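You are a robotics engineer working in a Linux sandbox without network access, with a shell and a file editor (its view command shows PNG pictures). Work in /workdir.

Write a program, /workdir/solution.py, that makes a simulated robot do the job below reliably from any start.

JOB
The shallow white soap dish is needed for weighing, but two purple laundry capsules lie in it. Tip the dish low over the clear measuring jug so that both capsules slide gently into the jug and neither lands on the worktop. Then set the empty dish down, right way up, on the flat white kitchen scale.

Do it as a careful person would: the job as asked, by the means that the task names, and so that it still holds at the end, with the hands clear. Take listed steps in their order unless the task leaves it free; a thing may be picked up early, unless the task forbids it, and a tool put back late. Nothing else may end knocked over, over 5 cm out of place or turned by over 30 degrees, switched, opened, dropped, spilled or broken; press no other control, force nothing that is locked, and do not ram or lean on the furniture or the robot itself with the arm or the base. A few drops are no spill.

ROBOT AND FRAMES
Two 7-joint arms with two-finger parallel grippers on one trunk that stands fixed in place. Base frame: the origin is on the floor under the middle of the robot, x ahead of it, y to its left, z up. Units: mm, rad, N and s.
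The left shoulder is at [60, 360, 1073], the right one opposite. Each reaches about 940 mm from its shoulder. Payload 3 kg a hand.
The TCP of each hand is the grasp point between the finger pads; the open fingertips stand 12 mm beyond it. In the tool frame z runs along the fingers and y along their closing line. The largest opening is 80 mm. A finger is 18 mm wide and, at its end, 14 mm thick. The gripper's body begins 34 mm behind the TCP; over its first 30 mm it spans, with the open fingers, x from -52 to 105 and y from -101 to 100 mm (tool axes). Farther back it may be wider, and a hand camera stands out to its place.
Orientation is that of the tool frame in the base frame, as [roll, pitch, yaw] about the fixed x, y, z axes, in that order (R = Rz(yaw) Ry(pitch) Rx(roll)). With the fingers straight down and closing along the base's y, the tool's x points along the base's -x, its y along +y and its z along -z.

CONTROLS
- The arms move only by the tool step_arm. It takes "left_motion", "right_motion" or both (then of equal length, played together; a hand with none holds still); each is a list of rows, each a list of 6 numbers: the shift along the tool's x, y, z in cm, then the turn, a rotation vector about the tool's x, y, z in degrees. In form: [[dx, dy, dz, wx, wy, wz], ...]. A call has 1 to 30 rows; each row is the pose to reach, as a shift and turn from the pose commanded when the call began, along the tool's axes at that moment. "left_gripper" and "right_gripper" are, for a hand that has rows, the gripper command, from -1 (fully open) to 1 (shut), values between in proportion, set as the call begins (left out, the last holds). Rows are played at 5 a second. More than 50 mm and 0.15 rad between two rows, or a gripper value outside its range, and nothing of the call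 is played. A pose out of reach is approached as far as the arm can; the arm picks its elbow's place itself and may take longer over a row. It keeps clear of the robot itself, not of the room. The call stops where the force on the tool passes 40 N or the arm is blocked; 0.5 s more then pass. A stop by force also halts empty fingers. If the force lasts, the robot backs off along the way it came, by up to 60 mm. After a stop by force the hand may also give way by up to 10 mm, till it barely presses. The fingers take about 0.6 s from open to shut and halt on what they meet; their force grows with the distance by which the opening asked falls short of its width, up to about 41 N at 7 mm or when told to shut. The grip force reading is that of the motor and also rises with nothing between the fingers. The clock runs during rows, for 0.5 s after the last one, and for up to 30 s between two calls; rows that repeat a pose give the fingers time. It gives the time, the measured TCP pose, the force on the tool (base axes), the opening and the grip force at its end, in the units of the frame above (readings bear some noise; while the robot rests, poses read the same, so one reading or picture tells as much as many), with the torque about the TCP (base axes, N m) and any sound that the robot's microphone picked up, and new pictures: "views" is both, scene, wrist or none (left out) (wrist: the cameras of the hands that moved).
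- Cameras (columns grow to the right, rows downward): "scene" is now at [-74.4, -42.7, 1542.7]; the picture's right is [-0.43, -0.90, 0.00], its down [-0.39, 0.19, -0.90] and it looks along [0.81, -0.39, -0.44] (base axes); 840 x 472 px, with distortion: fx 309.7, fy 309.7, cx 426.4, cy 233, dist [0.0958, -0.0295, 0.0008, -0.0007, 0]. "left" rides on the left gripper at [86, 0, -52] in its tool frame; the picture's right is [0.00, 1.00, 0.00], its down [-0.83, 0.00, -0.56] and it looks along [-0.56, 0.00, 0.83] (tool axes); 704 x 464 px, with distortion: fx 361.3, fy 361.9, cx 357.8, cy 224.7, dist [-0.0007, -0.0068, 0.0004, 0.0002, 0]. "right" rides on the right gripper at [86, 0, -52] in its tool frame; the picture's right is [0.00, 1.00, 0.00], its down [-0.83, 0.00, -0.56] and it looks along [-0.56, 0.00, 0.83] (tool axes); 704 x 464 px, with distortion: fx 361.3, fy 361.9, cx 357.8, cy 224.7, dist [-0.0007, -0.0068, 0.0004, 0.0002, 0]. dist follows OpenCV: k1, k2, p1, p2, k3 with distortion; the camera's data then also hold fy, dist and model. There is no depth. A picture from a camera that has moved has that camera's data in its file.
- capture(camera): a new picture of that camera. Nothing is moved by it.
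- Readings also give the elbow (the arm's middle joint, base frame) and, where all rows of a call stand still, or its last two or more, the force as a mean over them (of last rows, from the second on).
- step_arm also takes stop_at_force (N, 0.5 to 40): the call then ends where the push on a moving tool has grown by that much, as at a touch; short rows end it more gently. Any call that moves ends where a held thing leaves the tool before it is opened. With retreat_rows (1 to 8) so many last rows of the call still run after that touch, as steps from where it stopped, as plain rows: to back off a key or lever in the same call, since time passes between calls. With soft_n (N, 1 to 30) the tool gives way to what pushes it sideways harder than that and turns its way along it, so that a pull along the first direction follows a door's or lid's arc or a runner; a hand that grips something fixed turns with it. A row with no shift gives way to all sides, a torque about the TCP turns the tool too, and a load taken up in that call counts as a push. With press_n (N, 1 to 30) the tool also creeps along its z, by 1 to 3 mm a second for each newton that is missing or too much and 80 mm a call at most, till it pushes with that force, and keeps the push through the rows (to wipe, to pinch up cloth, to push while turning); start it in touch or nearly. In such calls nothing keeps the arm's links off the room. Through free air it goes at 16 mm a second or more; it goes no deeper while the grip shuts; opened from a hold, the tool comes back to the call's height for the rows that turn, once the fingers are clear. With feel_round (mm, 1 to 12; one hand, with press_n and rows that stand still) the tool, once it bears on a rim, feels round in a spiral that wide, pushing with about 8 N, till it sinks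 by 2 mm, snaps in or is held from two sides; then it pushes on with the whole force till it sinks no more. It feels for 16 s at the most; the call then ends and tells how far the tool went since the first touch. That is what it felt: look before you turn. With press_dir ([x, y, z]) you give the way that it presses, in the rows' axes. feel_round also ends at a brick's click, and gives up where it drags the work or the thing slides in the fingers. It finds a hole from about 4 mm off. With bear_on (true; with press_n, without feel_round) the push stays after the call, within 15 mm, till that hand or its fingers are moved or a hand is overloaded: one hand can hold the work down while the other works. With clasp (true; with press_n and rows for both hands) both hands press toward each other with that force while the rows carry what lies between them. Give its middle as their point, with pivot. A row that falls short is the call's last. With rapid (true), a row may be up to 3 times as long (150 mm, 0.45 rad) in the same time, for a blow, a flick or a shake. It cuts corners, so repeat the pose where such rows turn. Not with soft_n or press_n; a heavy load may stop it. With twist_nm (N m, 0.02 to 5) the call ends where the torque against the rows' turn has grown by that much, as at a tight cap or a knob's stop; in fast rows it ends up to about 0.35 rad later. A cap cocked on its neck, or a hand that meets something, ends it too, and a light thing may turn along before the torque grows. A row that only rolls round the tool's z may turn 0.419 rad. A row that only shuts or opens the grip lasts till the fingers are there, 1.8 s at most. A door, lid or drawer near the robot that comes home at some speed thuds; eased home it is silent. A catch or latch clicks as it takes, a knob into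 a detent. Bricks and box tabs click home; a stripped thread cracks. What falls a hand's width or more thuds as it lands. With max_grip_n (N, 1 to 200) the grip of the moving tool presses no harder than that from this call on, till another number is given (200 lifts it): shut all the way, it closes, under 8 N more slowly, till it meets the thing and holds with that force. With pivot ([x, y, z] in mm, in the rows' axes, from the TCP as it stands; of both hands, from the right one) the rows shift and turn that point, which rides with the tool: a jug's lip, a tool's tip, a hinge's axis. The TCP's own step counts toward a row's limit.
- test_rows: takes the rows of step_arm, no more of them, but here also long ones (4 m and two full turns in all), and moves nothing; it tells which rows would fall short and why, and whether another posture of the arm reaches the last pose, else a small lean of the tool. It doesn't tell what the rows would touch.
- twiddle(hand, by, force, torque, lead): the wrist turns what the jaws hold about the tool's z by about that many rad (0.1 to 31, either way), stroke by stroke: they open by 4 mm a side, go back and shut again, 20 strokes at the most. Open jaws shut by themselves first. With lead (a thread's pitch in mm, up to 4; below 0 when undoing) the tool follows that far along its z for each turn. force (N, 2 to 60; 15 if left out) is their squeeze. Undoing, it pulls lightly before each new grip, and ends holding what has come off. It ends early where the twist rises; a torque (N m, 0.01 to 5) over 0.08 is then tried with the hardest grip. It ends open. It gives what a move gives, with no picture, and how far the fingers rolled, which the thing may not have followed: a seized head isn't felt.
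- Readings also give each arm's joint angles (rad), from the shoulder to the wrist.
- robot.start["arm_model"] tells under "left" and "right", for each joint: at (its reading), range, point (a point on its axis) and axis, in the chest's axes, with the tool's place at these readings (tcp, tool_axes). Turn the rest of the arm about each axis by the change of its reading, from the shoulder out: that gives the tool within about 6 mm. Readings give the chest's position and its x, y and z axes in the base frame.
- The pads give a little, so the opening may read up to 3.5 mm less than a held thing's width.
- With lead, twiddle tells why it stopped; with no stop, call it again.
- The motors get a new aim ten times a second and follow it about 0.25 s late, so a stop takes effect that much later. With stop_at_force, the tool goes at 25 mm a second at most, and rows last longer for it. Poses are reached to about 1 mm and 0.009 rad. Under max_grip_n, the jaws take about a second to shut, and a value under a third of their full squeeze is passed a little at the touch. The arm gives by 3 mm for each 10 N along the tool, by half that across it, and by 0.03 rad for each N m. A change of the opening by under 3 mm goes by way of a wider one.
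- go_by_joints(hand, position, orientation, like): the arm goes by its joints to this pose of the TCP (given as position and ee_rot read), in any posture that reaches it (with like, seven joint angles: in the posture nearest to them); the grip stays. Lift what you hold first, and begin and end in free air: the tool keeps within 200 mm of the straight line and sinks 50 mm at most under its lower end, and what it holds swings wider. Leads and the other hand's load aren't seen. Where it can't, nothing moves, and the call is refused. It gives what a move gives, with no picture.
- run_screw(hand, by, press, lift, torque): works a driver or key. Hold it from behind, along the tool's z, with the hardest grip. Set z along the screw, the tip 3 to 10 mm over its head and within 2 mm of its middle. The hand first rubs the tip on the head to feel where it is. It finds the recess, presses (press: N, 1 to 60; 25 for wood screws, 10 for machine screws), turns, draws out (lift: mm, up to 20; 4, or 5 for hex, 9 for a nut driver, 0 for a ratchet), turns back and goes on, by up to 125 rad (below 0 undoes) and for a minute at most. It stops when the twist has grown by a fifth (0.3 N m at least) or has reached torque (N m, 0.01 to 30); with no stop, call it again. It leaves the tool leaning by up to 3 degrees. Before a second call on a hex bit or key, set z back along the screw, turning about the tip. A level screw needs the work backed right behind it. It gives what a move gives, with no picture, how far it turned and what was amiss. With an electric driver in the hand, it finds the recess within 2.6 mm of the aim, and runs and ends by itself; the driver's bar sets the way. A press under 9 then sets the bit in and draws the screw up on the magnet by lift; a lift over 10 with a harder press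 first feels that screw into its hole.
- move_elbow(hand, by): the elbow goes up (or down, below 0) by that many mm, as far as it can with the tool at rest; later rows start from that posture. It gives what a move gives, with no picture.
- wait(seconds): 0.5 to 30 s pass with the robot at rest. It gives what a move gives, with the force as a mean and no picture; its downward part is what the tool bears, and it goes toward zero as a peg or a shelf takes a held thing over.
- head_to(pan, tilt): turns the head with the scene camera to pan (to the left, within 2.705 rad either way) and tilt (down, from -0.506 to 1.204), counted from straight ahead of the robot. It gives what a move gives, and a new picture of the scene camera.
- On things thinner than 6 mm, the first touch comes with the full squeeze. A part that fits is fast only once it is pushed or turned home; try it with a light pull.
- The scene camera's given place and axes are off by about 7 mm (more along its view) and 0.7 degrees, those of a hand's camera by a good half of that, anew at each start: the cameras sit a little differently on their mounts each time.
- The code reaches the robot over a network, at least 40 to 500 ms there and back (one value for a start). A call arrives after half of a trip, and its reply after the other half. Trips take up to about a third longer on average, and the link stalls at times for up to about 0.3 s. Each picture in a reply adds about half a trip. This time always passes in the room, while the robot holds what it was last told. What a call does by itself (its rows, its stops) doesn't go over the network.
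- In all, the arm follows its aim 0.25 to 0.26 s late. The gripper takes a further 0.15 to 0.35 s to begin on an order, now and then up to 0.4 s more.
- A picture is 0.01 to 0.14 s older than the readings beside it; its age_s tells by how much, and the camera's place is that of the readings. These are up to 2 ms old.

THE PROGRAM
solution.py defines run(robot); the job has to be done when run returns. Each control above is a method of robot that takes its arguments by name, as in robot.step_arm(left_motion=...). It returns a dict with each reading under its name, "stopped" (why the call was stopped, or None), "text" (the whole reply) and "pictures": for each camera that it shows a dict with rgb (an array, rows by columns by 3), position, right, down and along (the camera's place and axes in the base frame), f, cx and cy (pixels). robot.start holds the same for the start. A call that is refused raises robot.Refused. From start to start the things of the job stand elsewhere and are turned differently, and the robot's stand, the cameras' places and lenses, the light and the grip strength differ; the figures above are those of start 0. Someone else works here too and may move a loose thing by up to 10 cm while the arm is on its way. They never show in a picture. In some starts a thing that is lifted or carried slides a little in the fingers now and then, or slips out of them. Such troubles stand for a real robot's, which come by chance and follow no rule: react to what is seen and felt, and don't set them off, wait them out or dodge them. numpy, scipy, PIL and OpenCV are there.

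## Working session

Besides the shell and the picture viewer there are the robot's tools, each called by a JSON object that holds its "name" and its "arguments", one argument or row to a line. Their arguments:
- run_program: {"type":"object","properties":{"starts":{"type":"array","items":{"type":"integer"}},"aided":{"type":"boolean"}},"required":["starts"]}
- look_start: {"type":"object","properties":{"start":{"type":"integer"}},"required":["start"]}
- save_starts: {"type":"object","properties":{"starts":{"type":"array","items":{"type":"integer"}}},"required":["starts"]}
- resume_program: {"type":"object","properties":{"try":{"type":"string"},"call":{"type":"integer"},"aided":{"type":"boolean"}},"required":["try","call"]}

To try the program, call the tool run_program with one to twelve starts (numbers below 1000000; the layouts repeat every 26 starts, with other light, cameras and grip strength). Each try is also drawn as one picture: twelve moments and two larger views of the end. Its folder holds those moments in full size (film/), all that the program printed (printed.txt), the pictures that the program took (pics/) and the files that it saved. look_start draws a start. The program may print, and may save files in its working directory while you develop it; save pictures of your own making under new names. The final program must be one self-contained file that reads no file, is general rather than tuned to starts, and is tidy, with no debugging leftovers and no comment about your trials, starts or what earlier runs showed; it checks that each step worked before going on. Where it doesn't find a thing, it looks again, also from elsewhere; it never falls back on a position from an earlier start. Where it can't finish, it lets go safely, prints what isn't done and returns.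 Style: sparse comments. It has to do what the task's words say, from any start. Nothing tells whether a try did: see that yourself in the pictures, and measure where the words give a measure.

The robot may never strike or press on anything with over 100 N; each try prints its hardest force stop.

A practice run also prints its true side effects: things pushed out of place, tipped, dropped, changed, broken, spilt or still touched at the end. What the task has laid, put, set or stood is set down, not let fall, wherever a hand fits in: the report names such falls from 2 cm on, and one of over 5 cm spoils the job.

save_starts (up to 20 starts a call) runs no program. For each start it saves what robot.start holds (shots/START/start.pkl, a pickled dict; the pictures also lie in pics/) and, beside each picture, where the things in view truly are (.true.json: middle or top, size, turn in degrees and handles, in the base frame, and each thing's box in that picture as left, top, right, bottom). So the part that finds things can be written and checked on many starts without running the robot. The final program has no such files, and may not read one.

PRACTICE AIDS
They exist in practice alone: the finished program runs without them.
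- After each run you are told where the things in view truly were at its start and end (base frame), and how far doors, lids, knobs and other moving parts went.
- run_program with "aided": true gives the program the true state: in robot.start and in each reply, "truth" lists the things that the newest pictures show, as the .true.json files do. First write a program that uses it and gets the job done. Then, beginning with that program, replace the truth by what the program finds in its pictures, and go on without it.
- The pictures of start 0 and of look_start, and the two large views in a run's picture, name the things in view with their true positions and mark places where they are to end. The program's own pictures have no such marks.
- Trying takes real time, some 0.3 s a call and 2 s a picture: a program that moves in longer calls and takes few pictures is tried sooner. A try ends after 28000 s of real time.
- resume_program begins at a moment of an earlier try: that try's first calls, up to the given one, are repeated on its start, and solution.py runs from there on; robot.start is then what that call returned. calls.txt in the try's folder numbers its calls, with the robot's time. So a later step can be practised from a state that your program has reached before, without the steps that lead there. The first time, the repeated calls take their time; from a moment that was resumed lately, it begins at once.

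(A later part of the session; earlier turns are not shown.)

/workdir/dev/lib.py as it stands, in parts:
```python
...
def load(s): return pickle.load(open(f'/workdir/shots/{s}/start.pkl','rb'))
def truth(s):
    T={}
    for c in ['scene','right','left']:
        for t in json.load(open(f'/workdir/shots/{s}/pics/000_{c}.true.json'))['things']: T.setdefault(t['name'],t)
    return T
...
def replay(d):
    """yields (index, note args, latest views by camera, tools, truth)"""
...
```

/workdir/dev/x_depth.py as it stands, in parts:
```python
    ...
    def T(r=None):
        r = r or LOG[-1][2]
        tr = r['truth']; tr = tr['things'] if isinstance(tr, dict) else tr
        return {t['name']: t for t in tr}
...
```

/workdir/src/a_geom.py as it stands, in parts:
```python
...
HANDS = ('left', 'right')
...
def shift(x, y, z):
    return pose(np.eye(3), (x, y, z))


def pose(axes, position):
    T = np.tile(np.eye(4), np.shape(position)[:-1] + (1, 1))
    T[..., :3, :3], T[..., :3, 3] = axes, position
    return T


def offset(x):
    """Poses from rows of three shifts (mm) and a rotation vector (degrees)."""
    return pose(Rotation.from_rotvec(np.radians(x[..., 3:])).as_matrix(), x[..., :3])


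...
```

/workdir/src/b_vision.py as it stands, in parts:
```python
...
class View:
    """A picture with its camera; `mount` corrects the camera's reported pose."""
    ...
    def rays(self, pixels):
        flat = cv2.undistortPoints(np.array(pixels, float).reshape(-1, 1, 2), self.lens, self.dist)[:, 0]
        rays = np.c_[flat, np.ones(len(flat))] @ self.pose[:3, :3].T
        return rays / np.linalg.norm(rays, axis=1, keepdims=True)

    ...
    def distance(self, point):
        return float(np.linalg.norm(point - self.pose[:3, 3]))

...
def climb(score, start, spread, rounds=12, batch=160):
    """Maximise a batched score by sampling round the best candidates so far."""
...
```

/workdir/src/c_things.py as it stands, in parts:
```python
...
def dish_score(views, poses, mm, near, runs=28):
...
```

View /workdir/pics/a.png

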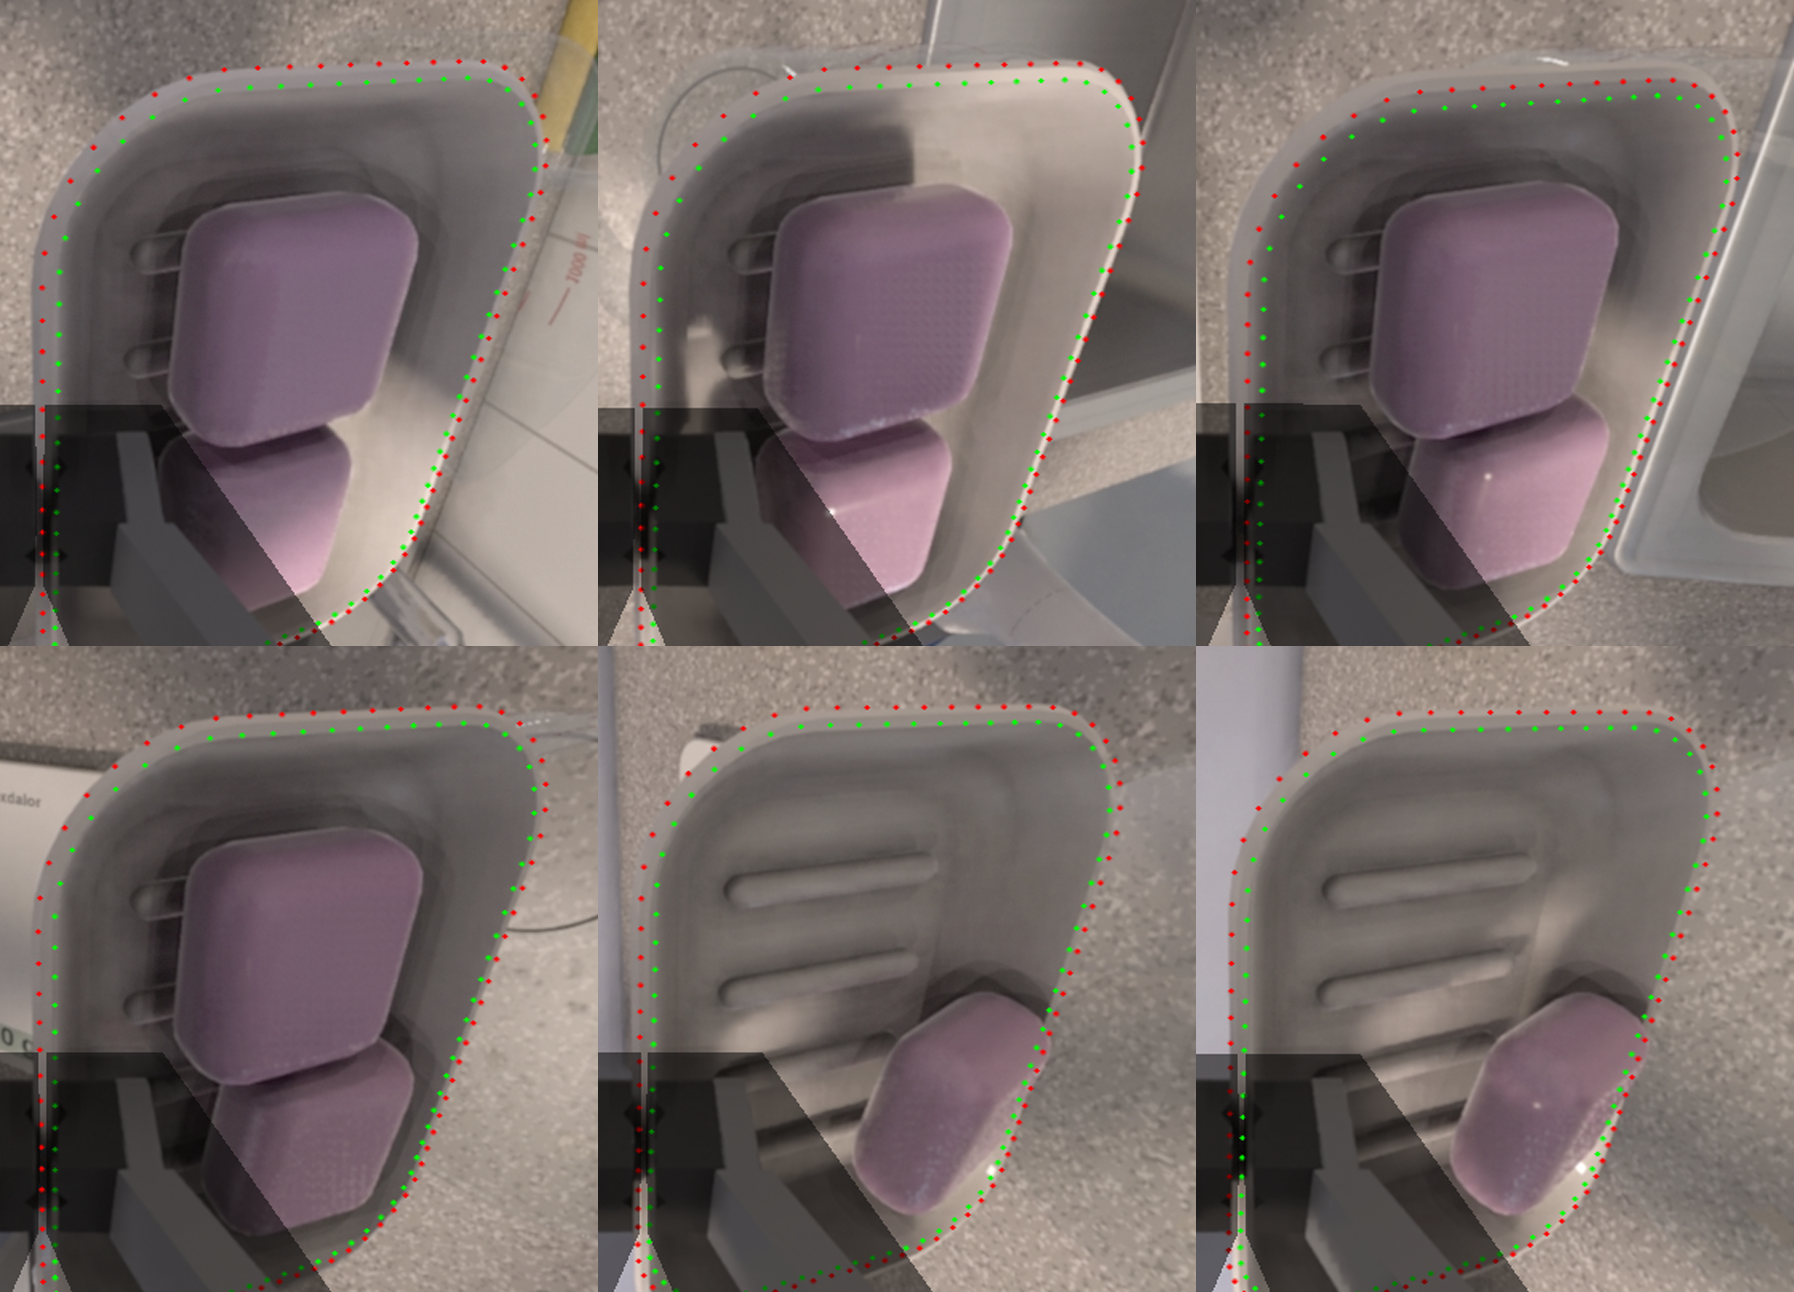

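```bash
cd /workdir; cat > dev/t_dims.py <<'EOF'
from lib import *
import c_things as C
from scipy.optimize import minimize
data=[]
for d in ['010_start2','010_start0','011_start3','011_start107']:
  for i,a,V,last,tr in replay(d):
    if a[0]=='held': data.append(('held',V[V['last']],a[1]))
    if a[0]=='dish':
        h=V['last']; v=min([V[k] for k in HANDS if k in V],key=lambda v:v.distance(a[1][:3,3])); data.append(('free',v,a[1]))
def fit(v,T,mm=0.35):
    rim=shift(0,0,24); near=(T@rim)[:3,3]
    f=lambda x,mm: dish_score([v],T@rim@offset(x)@np.linalg.inv(rim),mm,near,44)
    x=climb(lambda x:f(x,0.7),np.zeros(6),(1.5,)*6,10)[0]; x,q=climb(lambda x:f(x,mm),x,(.4,)*6,12); return T@rim@offset(x)@np.linalg.inv(rim),q
part=int(sys.argv[1])
for k,(hx,hy,c,b) in enumerate([(44.3,61.8,25,2.3),(45,62.5,25,2.3),(45,62.5,25,3),(45,62.5,25,3.6),(45,62.5,27,3),(45,62.5,23,3),(44.5,62.5,25,3),(45,62,25,3),(45,62.5,27,3.6),(45,62.5,29,3.3)]):
    if k%2!=part: continue
    C.DISH_X,C.DISH_Y,C.DISH_CORNER,C.RIM_BAND=hx,hy,c,b
    R=[(n,)+fit(v,T) for n,v,T in data]
    print(hx,hy,c,b,'held',np.mean([q for n,T,q in R if n=='held']).round(3),'free',np.mean([q for n,T,q in R if n=='free']).round(3),np.array([T[2,3]-910 for n,T,q in R if n=='free']).round(1),flush=True)
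EOF
python3 dev/t_dims.py 0 > /tmp/o1 & python3 dev/t_dims.py 1 > /tmp/o2; wait; cat /tmp/o1 /tmp/o2
```

```text
44.3 61.8 25 2.3 held 1.976 free 4.028 [-0.9  1.2  0.8 -0.9  1.4  0.8 -0.8  0.4  0.4 -1.8 -0.2 -0.2]
45 62.5 25 3 held 1.996 free 4.077 [-3.5 -0.8 -0.  -3.6 -0.9 -1.  -3.9 -1.7 -1.2 -5.  -2.4 -1.4]
45 62.5 27 3 held 1.937 free 4.041 [-1.7  0.5  1.2 -2.4  0.3  0.2 -2.3 -0.6 -0.4 -3.  -1.1 -0.4]
44.5 62.5 25 3 held 1.993 free 4.08 [-1.8  0.2  0.5  0.2  0.  -0.3  0.2 -0.8 -0.9 -0.5 -1.1 -0.8]
45 62.5 27 3.6 held 1.858 free 4.004 [ 0.6  0.8  0.7 -0.1  0.5  0.2 -0.1 -0.9 -0.4 -1.  -0.3 -0.7]
45 62.5 25 2.3 held 1.971 free 3.997 [-6.  -2.  -1.2 -6.8 -2.1 -1.2 -7.7 -2.7 -1.2 -8.4 -3.7 -1.9]
45 62.5 25 3.6 held 1.878 free 4.018 [-1.4 -0.3 -0.3 -1.8 -0.6 -1.3 -1.7 -1.5 -1.6 -2.4 -1.6 -2.1]
45 62.5 23 3 held 1.923 free 3.917 [-5.5 -2.4 -1.4 -5.5 -2.3 -1.8 -5.7 -3.2 -1.3 -7.  -3.8 -2.7]
45 62 25 3 held 1.982 free 4.084 [-0.6  0.5  0.7 -3.4  0.6  0.1 -3.7 -0.4 -0.6 -4.8 -1.  -1.1]
45 62.5 29 3.3 held 1.868 free 3.857 [ 1.1  2.1  2.6  0.   1.7  2.   0.3  0.4  1.2 -0.3  0.6  1.3]
```

```bash
cd /workdir; for s in 3 107 29; do echo == $s; grep -v '^go\|^PARAM\|^start\|^over\|^END' runs/009_start$s/printed.txt | sed "s/('meas[^)]*), //; s/, ('laun.*\]) *\]/ /; s/, ('laun.*)\]//" | cut -c1-110; done; cat runs/011_start3/calls.txt | tail -3 | cut -c1-300
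```

```text
== 3
pre 5.3 [('soap', [609.0, -156.0, 922.0], 45.0, 0) [] 12.2
lift 14.2 [('soap', [607.0, -158.0, 1101.0], 45.0, 1) [] 3.7
60 23.0 [('soap', [708.0, -417.0, 1105.0], 167.0, 61) [] 3.7
70 25.0 [('soap', [710.0, -411.0, 1104.0], 167.0, 71) ['heard: thud'] 3.7
80 26.9 [('soap', [707.0, -410.0, 1107.0], 166.0, 81) [] 3.7
90 28.9 [('soap', [708.0, -404.0, 1110.0], 166.0, 91) [] 3.7
100 30.8 [('soap', [710.0, -395.0, 1122.0], 165.0, 101) [] 3.7
hover 38.5 [('soap', [806.0, -66.0, 977.0], 138.0, 11) [] 3.6
STOPPED stopped in row 10 (right hand): the force on the tool changed by as much as was asked; the commanded p
off 44.8 [('soap', [805.0, -67.0, 940.0], 137.0, 0) [] 12.7
== 107
pre 5.1 [('soap', [609.0, -156.0, 922.0], 45.0, 0) [] 12.3
lift 13.9 [('soap', [611.0, -155.0, 1098.0], 45.0, 1) [] 3.6
60 22.7 [('soap', [706.0, -430.0, 1104.0], 170.0, 61) [] 3.6
70 24.7 [('soap', [708.0, -424.0, 1107.0], 170.0, 71) ['heard: thud, thud'] 3.6
80 26.7 [('soap', [709.0, -416.0, 1108.0], 170.0, 81) [] 3.6
90 28.6 [('soap', [710.0, -409.0, 1110.0], 170.0, 90) [] 3.6
100 30.6 [('soap', [712.0, -400.0, 1123.0], 170.0, 100) [] 3.6
hover 38.2 [('soap', [806.0, -71.0, 986.0], 135.0, 1) [] 3.6
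STOPPED stopped in row 14 (right hand): the force on the tool changed by as much as was asked; the commanded p
off 45.9 [('soap', [805.0, -70.0, 940.0], 135.0, 0) [] 11.8
== 29
pre 5.3 [('soap', [609.0, -156.0, 922.0], 45.0, 0) [] 12.3
lift 14.1 [('soap', [608.0, -157.0, 1100.0], 45.0, 1) [] 3.4
60 22.9 [('soap', [692.0, -428.0, 1106.0], 170.0, 61) [] 3.4
70 24.9 [('soap', [692.0, -421.0, 1107.0], 170.0, 71) ['heard: thud'] 3.4
80 26.8 [('soap', [693.0, -414.0, 1107.0], 170.0, 81) [] 3.4
90 28.7 [('soap', [695.0, -407.0, 1111.0], 170.0, 91) [] 3.4
100 30.6 [('soap', [695.0, -397.0, 1123.0], 170.0, 100) [] 3.4
hover 38.0 [('soap', [805.0, -70.0, 987.0], 135.0, 1) [] 3.4
STOPPED stopped in row 14 (right hand): the force on the tool changed by as much as was asked; the commanded p
off 45.5 [('soap', [805.0, -69.0, 940.0], 135.0, 0) [] 11.6
38 73.5 s wait
39 75.8 s step_arm
40 78.0 s step_arm
```

```bash
cd /workdir; python3 - <<'EOF'
import cv2,numpy as np
a=cv2.imread('runs/010_start2/pics/000_scene.png'); b=cv2.imread('runs/010_start2/pics/005_right.png')
b=np.vstack([b,np.zeros((8,704,3),'u1')])
cv2.imwrite('pics/a.png',np.hstack([a,b]))
EOF
```

```text
(no output)
```

View /workdir/pics/a.png

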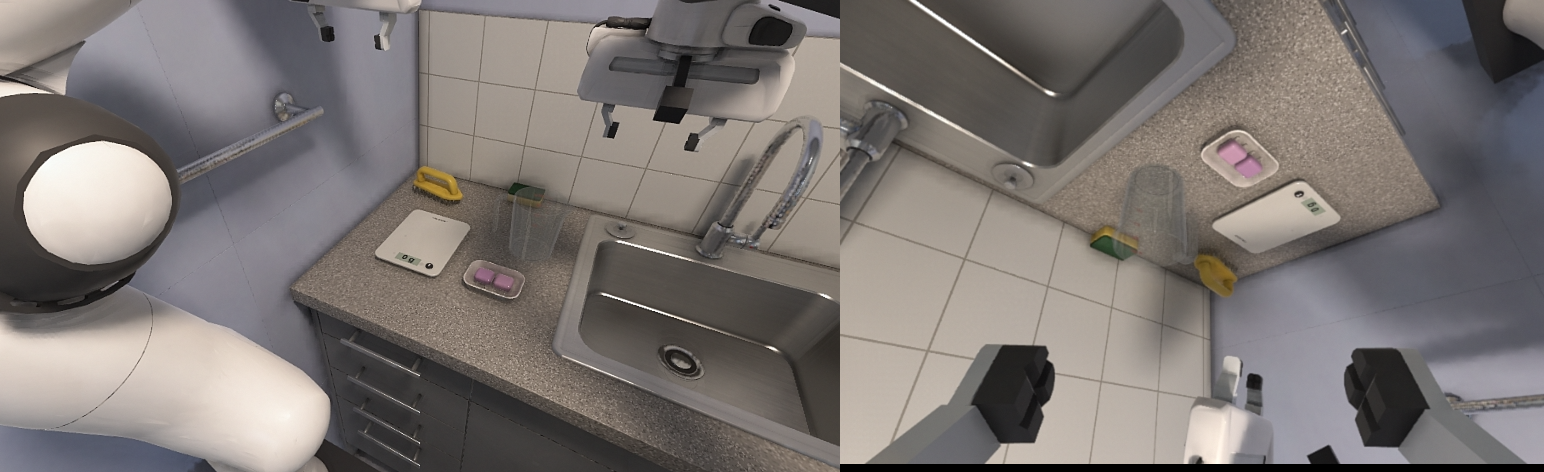

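```bash
cd /workdir; cat > dev/room.py <<'EOF'
from lib import *
st=load(2); v=View(st['pictures']['scene']); o=v.pose[:3,3]
def hit(px,ax,val): r=v.rays([px])[0]; return o+r*(val-o[ax])/r[ax]
a=hit((291,290),2,910); b=hit((419,170),2,910); print(a,b)
wy=(a[1]+b[1])/2; br=hit((284,105),1,wy); print('bracket',br,'end',hit((322,111),2,br[2]),hit((185,175),2,br[2]))
print('tap',hit((712,248),2,915),[hit(p,1,-247) for p in ((808,119),(770,226),(760,150),(812,170))])
for s in range(26):
    T=truth(s); print(s,{k[:9]:t.get('centre') for k,t in T.items() if 'tap' in k or 'drawer' in k},end=' ')
EOF
python3 dev/room.py
```

```text
[314.87 569.39 910.  ] [921.5  572.92 910.  ]
bracket [ 415.41  571.15 1280.65] end [ 424.38  496.03 1280.65] [ 169.95  501.38 1280.65]
tap [ 875.19 -238.95  915.  ] [array([ 829.92, -247.  , 1246.04]), array([ 708.54, -247.  , 1093.83]), array([ 966.89, -247.  , 1128.66]), array([ 700.03, -247.  , 1209.62])]
0 {} 1 {} 2 {'tap spout': [800.0, -247.0, 1182.0]} 3 {'tap spout': [603.0, -741.0, 1182.0]} 4 {'tap spout': [603.0, -740.0, 1182.0]} 5 {} 6 {'tap spout': [568.0, -776.0, 1182.0]} 7 {'tap spout': [638.0, -776.0, 1182.0]} 8 {'tap spout': [568.0, -776.0, 1182.0]} 9 {} 10 {'tap spout': [568.0, -776.0, 1182.0]} 11 {'tap spout': [568.0, -776.0, 1182.0]} 12 {} 13 {} 14 {} 15 {} 16 {} 17 {} 18 {} 19 {'tap spout': [568.0, -705.0, 1182.0]} 20 {} 21 {} 22 {} 23 {} 24 {} 25 {} 
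```

```bash
cd /workdir && ls && wc -l src/*.py && cat src/a_geom.py src/b_vision.py
```

```text
dev
pics
runs
shots
solution.py
src
start0
tab.py
   43 src/a_geom.py
  140 src/b_vision.py
  169 src/c_things.py
  136 src/d_arm.py
  290 src/e_job.py
  778 total
"""Tip two laundry capsules from a soap dish into a jug, then set the dish on the scale."""
import itertools
import math

import cv2
import numpy as np
from scipy.spatial import ConvexHull
from scipy.spatial.transform import Rotation

X, Y, Z = np.eye(3)
HANDS = ('left', 'right')


def rot(axis, degrees):
    """A 4x4 turn about an axis through the origin."""
    return pose(Rotation.from_rotvec(axis * math.radians(degrees)).as_matrix(), (0, 0, 0))


def shift(x, y, z):
    return pose(np.eye(3), (x, y, z))


def pose(axes, position):
    T = np.tile(np.eye(4), np.shape(position)[:-1] + (1, 1))
    T[..., :3, :3], T[..., :3, 3] = axes, position
    return T


def offset(x):
    """Poses from rows of three shifts (mm) and a rotation vector (degrees)."""
    return pose(Rotation.from_rotvec(np.radians(x[..., 3:])).as_matrix(), x[..., :3])


def carry(T, points):
    return points @ np.swapaxes(T[..., :3, :3], -1, -2) + T[..., None, :3, 3]


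def heading(vector):
    return math.degrees(math.atan2(vector[1], vector[0]))


def wrap(degrees):
    return (degrees + 180) % 360 - 180
from a_geom import *
# ---------------------------------------------------------------- pictures

# Outline of the black finger pad as the hand camera sees it: tool x, y beyond the opening, z.
PAD = np.array([(6.6, 11.3, 11.2), (6.6, 0.2, 11.1), (4.6, -0.5, 10.3), (2.6, 0.2, 9.5),
                (-0.4, -0.3, 10.8), (-5.4, -0.1, 9.8), (-8.4, 0.2, 5.4), (-4.4, 0.2, 0.7),
                (-7.4, 0.0, 0.1), (-11.4, 1.6, -4.4), (-11.4, 10.3, -4.4), (6.6, 10.3, -4.4)])
FINGER = np.array([(x, y, z) for x in (-11, 11)
                   for y, z in ((-1, 14), (18, 14), (-1, -4), (24, -4), (12, -34), (36, -34))])


class View:
    """A picture with its camera; `mount` corrects the camera's reported pose."""

    def __init__(self, picture, mount=np.eye(4)):
        axes = np.array([picture['right'], picture['down'], picture['along']]).T
        self.pose = pose(axes, picture['position']) @ mount
        self.lens = np.array([[picture['f'], 0, picture['cx']],
                              [0, picture.get('fy', picture['f']), picture['cy']], [0, 0, 1]])
        self.dist = np.array(picture.get('dist', np.zeros(5)), float)
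        self.rgb = picture['rgb'][..., :3].astype(np.float32) + 6
        self.open = np.ones(self.rgb.shape[:2], np.uint8)
        self.maps = {}

    def project(self, points):
        x, y, z = np.moveaxis(carry(np.linalg.inv(self.pose), points).astype(np.float32), -1, 0)
        ahead = z > 5
        x, y = x / np.maximum(z, 5), y / np.maximum(z, 5)
        k1, k2, p1, p2 = map(float, self.dist[:4])
        r = np.minimum(x * x + y * y, 3)
        gain = 1 + r * (k1 + k2 * r)
        u = x * gain + 2 * p1 * x * y + p2 * (r + 2 * x * x)
        v = y * gain + 2 * p2 * x * y + p1 * (r + 2 * y * y)
        (f, _, cx), (_, fy, cy) = self.lens[:2].tolist()
        return np.where(ahead, u * f + cx, -1e3), v * fy + cy

    def rays(self, pixels):
        flat = cv2.undistortPoints(np.array(pixels, float).reshape(-1, 1, 2), self.lens, self.dist)[:, 0]
        rays = np.c_[flat, np.ones(len(flat))] @ self.pose[:3, :3].T
        return rays / np.linalg.norm(rays, axis=1, keepdims=True)

    def region(self, points):
        """The pixels inside the outline of these points."""
        pixels = np.c_[self.project(points)]
        pixels = pixels[pixels[:, 0] != -1e3].clip(-2e4, 2e4).round().astype(np.int32)
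        mask = np.zeros_like(self.open)
        if len(pixels) > 2:
            cv2.fillConvexPoly(mask, cv2.convexHull(pixels), 1)
        return mask > 0

    def hide(self, points):
        self.open[self.region(points)] = 0
        self.maps.clear()

    def channel(self, name, blur):
        """A log intensity or colour ratio; NaN where the view is blocked."""
        if (name, blur) not in self.maps:
            red, green, blue = np.moveaxis(np.log(cv2.GaussianBlur(self.rgb, (0, 0), blur)), -1, 0)
            image = {'light': (red + green + blue) / 3, 'tint': green - red,
                     'purple': (red + blue) / 2 - green}[name]
            image = image - np.median(image[::4, ::4])
            self.maps[name, blur] = np.where(self.open, image, np.nan).astype(np.float32)
        return self.maps[name, blur]

    def distance(self, point):
        return float(np.linalg.norm(point - self.pose[:3, 3]))

    def blur(self, near, mm):
        """The blur, in coarse steps, that spans so many mm at a point."""
        pixels = mm * self.lens[0, 0] / self.distance(near)
        return 2 ** (round(2 * math.log2(np.clip(pixels, 0.7, 16))) / 2)

    def sample(self, name, blur, points):
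        u, v = self.project(points.reshape(-1, points.shape[-2], 3))
        return cv2.remap(self.channel(name, blur), u, v, cv2.INTER_LINEAR,
                         borderValue=np.nan).reshape(points.shape[:-1])


def outline(corners, count):
    """Evenly spaced points round a closed flat polygon."""
    loop = np.vstack([corners, corners[:1]])
    run = np.r_[0, np.linalg.norm(np.diff(loop, axis=0), axis=1).cumsum()]
    at = (np.arange(count) + 0.5) * run[-1] / count
    return np.stack([np.interp(at, run, c) for c in loop.T], -1)


def climb(score, start, spread, rounds=12, batch=160):
    """Maximise a batched score by sampling round the best candidates so far."""
    random = np.random.default_rng(0)
    best, top = np.array(start, float), -np.inf
    mean, cover = best, np.diag(np.square(spread, dtype=float))
    for _ in range(rounds):
        trial = np.vstack([best, random.multivariate_normal(mean, cover, batch)])
        values = score(trial)
        elite = trial[np.argsort(-values)[:batch // 8]]
        best, top = elite[0], values.max()
        cover = 0.25 * cover + 0.75 * (elite - mean).T @ (elite - mean) / len(elite)
        mean = elite.mean(0)
    return best, float(top)


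def grid(*ranges):
    return np.stack(np.meshgrid(*ranges, indexing='ij'), -1).reshape(-1, len(ranges)).astype(float)


def peaks(score, trial, apart, count):
    """The best few rows of trial that differ from each other by more than `apart`."""
    values = np.concatenate([score(trial[i:i + 4000]) for i in range(0, len(trial), 4000)])
    found = []
    while len(found) < count and np.isfinite(values.max()):
        found.append(trial[values.argmax()])
        values[(np.abs(trial - found[-1]) <= apart).all(1)] = -np.inf
    return found


def calibrate(picture, tool, opening):
    """The correction of a hand camera's pose that puts the finger pads where they are seen."""
    view = View(picture)
    edge = outline(PAD, 70)
    sight = carry(np.linalg.inv(tool), view.pose[None, :3, 3])
    inside, outside = [], []
    for side in (-1, 1):
        points = (edge + Y * opening / 2) * (1, side, 1)
        normals = side * np.cross(points - sight, np.roll(points, -1, 0) - np.roll(points, 1, 0))
        normals /= np.linalg.norm(normals, axis=1, keepdims=True)
        inside.append(points - 0.4 * normals)
        outside.append(points + 0.4 * normals)
    probes = carry(np.linalg.inv(view.pose) @ tool, np.vstack(inside + outside))

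    def error(x):
        return offset(np.c_[x[:, :3], np.zeros((len(x), 2)), x[:, 3]])

    def score(x, blur):
        dark, light = np.split(view.sample('light', blur, carry(view.pose @ error(x), probes)), 2, -1)
        return np.nan_to_num(np.tanh((light - dark) * blur / 0.3)).mean(-1)

    steps = np.arange(-10, 10.1, 1)
    x = peaks(lambda x: score(x, 2.0), grid(steps, steps, 1.4 * steps, [0]), 0, 1)[0]
    x, quality = climb(lambda x: score(x, 1.0), x, (0.7, 0.7, 1.5, 0.4))
    return np.linalg.inv(error(x[None])[0]), quality
```

```bash
cd /workdir && cat src/c_things.py src/d_arm.py
```

```text
from b_vision import *
# ---------------------------------------------------------------- finding the things

# Dish frame: origin under its middle, x across it, y along it.
DISH_X, DISH_Y, DISH_Z, DISH_CORNER, RIM_BAND = 44.3, 61.8, 24.0, 25.0, 2.3
# Scale frame: origin on the middle of its pan, x away from the display.
SCALE_FRONT, SCALE_BACK, SCALE_Y, SCALE_Z = -130.0, 89.0, 85.0, 18.0
JUG_FOOT, JUG_RIM, JUG_Z, JUG_HANDLE = 47.0, 59.0, 145.0, 97.0
PURPLE = 0.13
RUN = 4


def rounded(half_x, half_y, radius, runs, centre=(0, 0, 0)):
    """Points and outward normals round a rounded rectangle, in runs of RUN points."""
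    turn = np.radians(np.arange(2.5, 360, 5))
    out = np.c_[np.cos(turn), np.sin(turn), 0 * turn]
    points = outline(np.sign(out) * (half_x - radius, half_y - radius, 0) + radius * out, runs * RUN)
    normals = np.cross(np.roll(points, -1, 0) - np.roll(points, 1, 0), Z)
    return points + centre, normals / np.linalg.norm(normals, axis=1, keepdims=True)


def contrast(view, name, points, normals, mm, near):
    """How much higher a channel is inside an edge than outside it, per run; 0 where unseen."""
    blur = view.blur(near, mm)
    gap = 1.3 * blur * view.distance(near) / view.lens[0, 0] * normals
    step = view.sample(name, blur, points - gap) - view.sample(name, blur, points + gap)
    return np.nan_to_num(step).reshape(len(points), -1, RUN).mean(-1)


def edge_contrast(view, poses, edge, mm, near):
    normals = edge[1] @ np.swapaxes(poses[:, :3, :3], 1, 2)
    return contrast(view, 'light', carry(poses, edge[0]), normals, mm, near)


def standing(x):
    """Upright poses from rows of x, y, z and yaw."""
    return offset(np.c_[x[:, :3], np.zeros((len(x), 2)), x[:, 3]])


def dish_score(views, poses, mm, near, runs=28):
    outer = rounded(DISH_X, DISH_Y, DISH_CORNER, runs, DISH_Z * Z)
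    inner = rounded(DISH_X - RIM_BAND, DISH_Y - RIM_BAND, DISH_CORNER - RIM_BAND, runs, DISH_Z * Z)
    total = 0
    for view in views:
        step = edge_contrast(view, poses, outer, mm, near)
        total += np.arcsinh(np.maximum(step, -0.5 * step) / 0.04).mean(-1)
        if mm < 1.5:
            total += np.arcsinh(-edge_contrast(view, poses, inner, mm, near) / 0.03).mean(-1) * 0.7
    return total / len(views)


def scale_score(views, poses, mm, near, runs=24, marks=True):
    body = rounded((SCALE_BACK - SCALE_FRONT) / 2, SCALE_Y, 19, runs, X * (SCALE_FRONT + SCALE_BACK) / 2)
    total = 0
    for view in views:
        total += np.tanh(edge_contrast(view, poses, body, mm, near) / 0.25).mean(-1)
        if marks:
            for mark in rounded(9, 9, 9, 3, (-106, -56, 0)), rounded(12, 30, 1, 6, (-106, -1.5, 0)):
                total -= 0.25 * np.tanh(edge_contrast(view, poses, mark, mm, near) / 0.25).mean(-1)
    return total / len(views)


def jug_score(views, feet, mm, near):
    """The clear jug tints what lies behind it green: score that step along its outline."""
    along = np.linspace(-1, 1, 5 * RUN)
    levels = np.r_[0 * along, 0 * along + 1, 0 * along + 1, 0.5 + 0.45 * along, 0.5 + 0.45 * along]
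    total = 0
    for view in views:
        east, north, height = (view.pose[:3, 3] - feet).T[..., None]
        flare = JUG_FOOT + (JUG_RIM - JUG_FOOT) * height / JUG_Z
        side = np.arccos(np.minimum(flare / np.hypot(east, north), 0.9))
        turn = np.arctan2(north, east) + np.hstack(
            [side * along, math.pi + (math.pi - side) * along, side * along, side + 0 * along, 0 * along - side])
        normals = np.stack([np.cos(turn), np.sin(turn), 0 * turn], -1)
        points = feet[:, None] + normals * (JUG_FOOT + (JUG_RIM - JUG_FOOT) * levels)[:, None]
        points[..., 2] += JUG_Z * levels
        step = contrast(view, 'tint', points, normals, mm, near)
        step[:, 10:15] *= -1
        total += (np.tanh(step / 0.015) / (1 + (step / 0.1) ** 2)).mean(-1)
    return total / len(views)


def purple_blobs(view):
    """Pixel centre and area of each purple patch, the largest first."""
    mask = (view.channel('purple', 1.0) > PURPLE).astype(np.uint8)
    count, labels = cv2.connectedComponents(cv2.dilate(mask, np.ones((7, 7), np.uint8)))
    blobs = [np.argwhere((labels == i) & (mask > 0))[:, ::-1] for i in range(1, count)]
    return sorted([(b.mean(0), len(b)) for b in blobs if len(b) >= 25], key=lambda b: -b[1])


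def find_capsules(views):
    """Where two cameras' sight lines to a purple patch of the right size meet, or None."""
    lines = [(view, view.rays([centre])[0], area) for view in views for centre, area in purple_blobs(view)[:3]]
    best, most = None, 0
    for (a, ray_a, area_a), (b, ray_b, area_b) in itertools.combinations(lines, 2):
        if a is b or abs(ray_a @ ray_b) > 0.98:
            continue
        s, t = np.linalg.lstsq(np.c_[ray_a, -ray_b], b.pose[:3, 3] - a.pose[:3, 3], rcond=None)[0]
        p, q = a.pose[:3, 3] + s * ray_a, b.pose[:3, 3] + t * ray_b
        sizes = area_a * (s / a.lens[0, 0]) ** 2, area_b * (t / b.lens[0, 0]) ** 2
        weight = min(area_a, area_b)
        if min(s, t) > 80 and np.linalg.norm(p - q) < 35 and 300 < min(sizes) and max(sizes) < 9000 and weight > most:
            best, most = (p + q) / 2, weight
    return best


def find_dish(views, near, reach, rise):
    """The upright dish within `reach` of a point and `rise` of its height: pose and score."""
    steps = np.arange(-reach, reach + 1, 5)
    trial = grid(steps, steps, np.arange(-rise, rise + 1, 9), np.arange(0, 180, 9)) + np.r_[near, 0]
    fits = []
    for x in peaks(lambda x: dish_score(views, standing(x), 3, near, 12), trial, (10, 10, 10, 15), 5):
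        x = climb(lambda x: dish_score(views, standing(x), 1.4, near), x, (3, 3, 4, 4), 6)[0]
        fits.append(climb(lambda x: dish_score(views, standing(x), 0.5, near), x, (1, 1, 2, 1), 8))
    x, quality = max(fits, key=lambda fit: fit[1])
    return standing(x[None])[0], quality


def find_scale(views, near, reach):
    """The scale within `reach` of a point at the height of its top: pose and score."""
    steps = np.arange(-reach, reach + 1, 14)
    trial = grid(steps, steps, [0], np.arange(0, 180, 9)) + np.r_[near, 0]
    middle = shift(-(SCALE_FRONT + SCALE_BACK) / 2, 0, 0)
    fits = []
    for x in peaks(lambda x: scale_score(views, standing(x) @ middle, 7, near, 10, False), trial, (30, 30, 1, 20), 4):
        x = climb(lambda x: scale_score(views, standing(x) @ middle, 4, near, 24, False), x, (7, 7, 3, 5), 6)[0]
        for turn in 0, 180:
            fits.append(climb(lambda x: scale_score(views, standing(x) @ middle, 1.5, near),
                              x + (0, 0, 0, turn), (2, 2, 2, 1), 6))
    x, quality = max(fits, key=lambda fit: fit[1])
    return standing(x[None])[0] @ middle, quality


def find_jug(views, near, reach):
    """The middle of the jug's foot within `reach` of a point on the worktop, and its score."""
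    steps = np.arange(-reach, reach + 1, 6)
    fits = [climb(lambda x: jug_score(views, x, 2, near), x, (4, 4, 0), 5, 80)
            for x in peaks(lambda x: jug_score(views, x, 4, near), grid(steps, steps, [0]) + near, 30, 4)]
    return max(fits, key=lambda fit: fit[1])


def follow_dish(view, dish, slides):
    """Refit a dish in all six freedoms, starting from the best of these poses near it."""
    rim = shift(0, 0, DISH_Z)
    near = (dish @ rim)[:3, 3]
    fits = []
    values = dish_score([view], slides, 1.4, near)
    for start in slides[np.argsort(-values)[:3]]:
        def score(x, mm):
            return dish_score([view], start @ rim @ offset(x) @ np.linalg.inv(rim), mm, near, 44)
        x = climb(lambda x: score(x, 0.8), np.zeros(6), (1.2,) * 6, 8)[0]
        x, quality = climb(lambda x: score(x, 0.35), x, (0.4,) * 6, 10)
        fits.append((start @ rim @ offset(x) @ np.linalg.inv(rim), quality))
    return max(fits, key=lambda fit: fit[1])


def dish_hull(dish):
    foot = rounded(DISH_X - 8, DISH_Y - 8, DISH_CORNER - 8, 6)[0]
    return carry(dish, np.vstack([foot, rounded(DISH_X, DISH_Y, DISH_CORNER, 6, DISH_Z * Z)[0]]))


def jug_hull(foot):
    return foot + np.vstack([rounded(r, r, r, 6, z * Z)[0] for r, z in ((JUG_FOOT, 0), (JUG_RIM, JUG_Z))])


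def purple_area(view, where, near):
    """Square mm of purple among these pixels, taken to lie at a point's distance."""
    mask = cv2.morphologyEx((view.channel('purple', 1.0) > PURPLE).astype(np.uint8), cv2.MORPH_OPEN, np.ones((5, 5)))
    return mask[where].sum() * (view.distance(near) / view.lens[0, 0]) ** 2
from c_things import *
# ---------------------------------------------------------------- moving

DOWN = rot(Y, 180)
CAMERA = pose(np.array([[0, 1, 0], [-0.8272, 0, -0.5618], [-0.5618, 0, 0.8272]]).T, (86, 0, -52))
HAND_BODY = np.array([(x, y, z) for x in (-25, 25) for y in range(-100, 101, 25) for z in (-34, -95)]
                     + [(x, y, z) for x, z in ((60, -45), (94, -47), (105, -64)) for y in (-15, 15)], float)


class Setback(Exception):
    """A step did not work."""


def twist(A, B):
    """The turn about the vertical, in degrees, on the short way from one pose to another."""
    quat = Rotation.from_matrix(B[:3, :3] @ A[:3, :3].T).as_quat()
    return wrap(2 * math.degrees(math.atan2(quat[2], quat[3])))


def line(A, B, steps, long_way=False):
    """Poses along a straight line, turning about the vertical and leaning at even rates."""
    yaw = twist(A, B)
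    lean = Rotation.from_matrix((rot(Z, -yaw) @ B @ np.linalg.inv(A))[:3, :3]).as_rotvec()
    yaw -= math.copysign(360, yaw) * long_way
    part = np.arange(1, steps + 1)[:, None] / steps
    turns = Rotation.from_rotvec(part * Z * math.radians(yaw)) * Rotation.from_rotvec(part * lean)
    return pose(turns.as_matrix() @ A[:3, :3], A[:3, 3] + part * (B[:3, 3] - A[:3, 3]))


def gap(A, B):
    """Distance (mm) and angle (rad) between two poses."""
    return np.linalg.norm(A[:3, 3] - B[:3, 3]), Rotation.from_matrix(A[:3, :3].T @ B[:3, :3]).magnitude()


def raised(T, mm):
    return shift(0, 0, mm) @ T


def aim(eye, target, azimuth=None):
    """The tool pose that puts its camera at `eye`, looking at `target`."""
    sight = target - eye
    pitch = math.degrees(math.atan2(-sight[2], math.hypot(*sight[:2])))
    turn = rot(Z, heading(sight) if azimuth is None else azimuth) @ rot(Y, pitch - 55.8) @ DOWN
    return shift(*(eye - (turn @ CAMERA)[:3, 3])) @ turn


class Arm:
    def __init__(self, robot, hand):
        self.robot, self.hand = robot, hand
        start = robot.start
        model = start['arm_model'][hand]
        chest = pose(np.array(start['chest axes']).T, start['chest position'])
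        self.zero = np.array(model['at'])
        self.low, self.high = np.array(model['range']).T
        self.pivots = carry(chest, np.array(model['point']))
        self.axes = np.array(model['axis']) @ chest[:3, :3].T
        self.tip = chest @ pose(np.array(model['tool_axes']).T, model['tcp'])
        self.shoulder = self.pivots[0]
        self.read(start)
        self.mount, self.sureness = np.eye(4), 0.7
        self.view(start['pictures'][hand])

    def read(self, reply):
        turn = Rotation.from_euler('xyz', reply[self.hand + '_ee_rot']).as_matrix()
        self.tool = pose(turn, reply[self.hand + '_position'])
        self.joints = np.array(reply[self.hand + '_joint angles'])
        self.opening = reply[self.hand + '_grip_width']

    def view(self, picture):
        if self.sureness < 0.9 and self.opening > 70:
            mount, sureness = calibrate(picture, self.tool, self.opening)
            if sureness > self.sureness:
                self.mount, self.sureness = mount, sureness
        view = View(picture, self.mount)
        for side in -1, 1:
            view.hide(carry(self.tool, (FINGER + Y * self.opening / 2) * (1, side, 1)))
        return view

    def look(self):
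        return self.view(self.robot.capture(camera=self.hand)['pictures'][self.hand])

    def play(self, path, mm=30, rad=0.1, opening=None, **options):
        """Follow a list of poses at so many mm and rad a row; returns why it stopped early, if it did."""
        poses, last = [], self.tool
        for T in path:
            distance, angle = gap(last, T)
            poses.extend(line(last, T, max(1, math.ceil(max(distance / mm, angle / rad)))))
            last = T
        poses.append(last)
        if opening is not None:
            options[self.hand + '_gripper'] = 1 - opening / 40
        for i in range(0, len(poses), 30):
            steps = np.linalg.inv(poses[i - 1] if i else self.tool) @ np.array(poses[i:i + 30])
            rows = np.c_[steps[:, :3, 3] / 10, np.degrees(Rotation.from_matrix(steps[:, :3, :3]).as_rotvec())]
            reply = self.robot.step_arm(**{self.hand + '_motion': rows.tolist()}, **options)
            self.read(reply)
            if reply['stopped']:
                return reply['stopped']
        return None

    def move(self, path, mm=30, rad=0.1, **options):
        stopped = self.play(path, mm, rad, **options)
        distance, angle = gap(self.tool, path[-1])
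        if stopped or distance > 6 or angle > 0.05:
            raise Setback(stopped or 'the %s arm fell short of its aim' % self.hand)

    def set_opening(self, opening):
        self.play([self.tool] * 5, opening=opening)

    def forward(self, joints):
        """Tool poses, and each joint's point and axis, for rows of joint angles."""
        T = np.tile(np.eye(4), (len(joints), 1, 1))
        points, axes = [], []
        for pivot, axis, angle in zip(self.pivots, self.axes, (joints - self.zero).T):
            points.append(T[:, :3, :3] @ pivot + T[:, :3, 3])
            axes.append(T[:, :3, :3] @ axis)
            turn = Rotation.from_rotvec(angle[:, None] * axis).as_matrix()
            T = T @ pose(turn, pivot - turn @ pivot)
        return T @ self.tip, np.stack(points, 1), np.stack(axes, 1)

    def rehearse(self, paths, joints):
        """Follow paths in the model, as the arm would: joint angles, joint points and worst miss."""
        joints = np.broadcast_to(joints, (len(paths), 7))
        angles, places, miss = [], [], 0
        for target in np.swapaxes(paths, 0, 1):
            for _ in range(3):
                T, points, axes = self.forward(joints)
                turn = Rotation.from_matrix(target[:, :3, :3] @ np.swapaxes(T[:, :3, :3], 1, 2)).as_rotvec()
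                error = np.c_[(target - T)[:, :3, 3] / 300, turn]
                J = np.concatenate([np.cross(axes, T[:, None, :3, 3] - points) / 300, axes], 2)
                step = J @ np.linalg.solve(np.swapaxes(J, 1, 2) @ J + 1e-3 * np.eye(6), error[..., None])
                joints = np.clip(joints + step[..., 0], self.low, self.high)
            angles.append(joints)
            places.append(points)
            miss = np.maximum(miss, np.abs(error).max(1))
        return np.stack(angles, 1), np.stack(places, 1), miss
```

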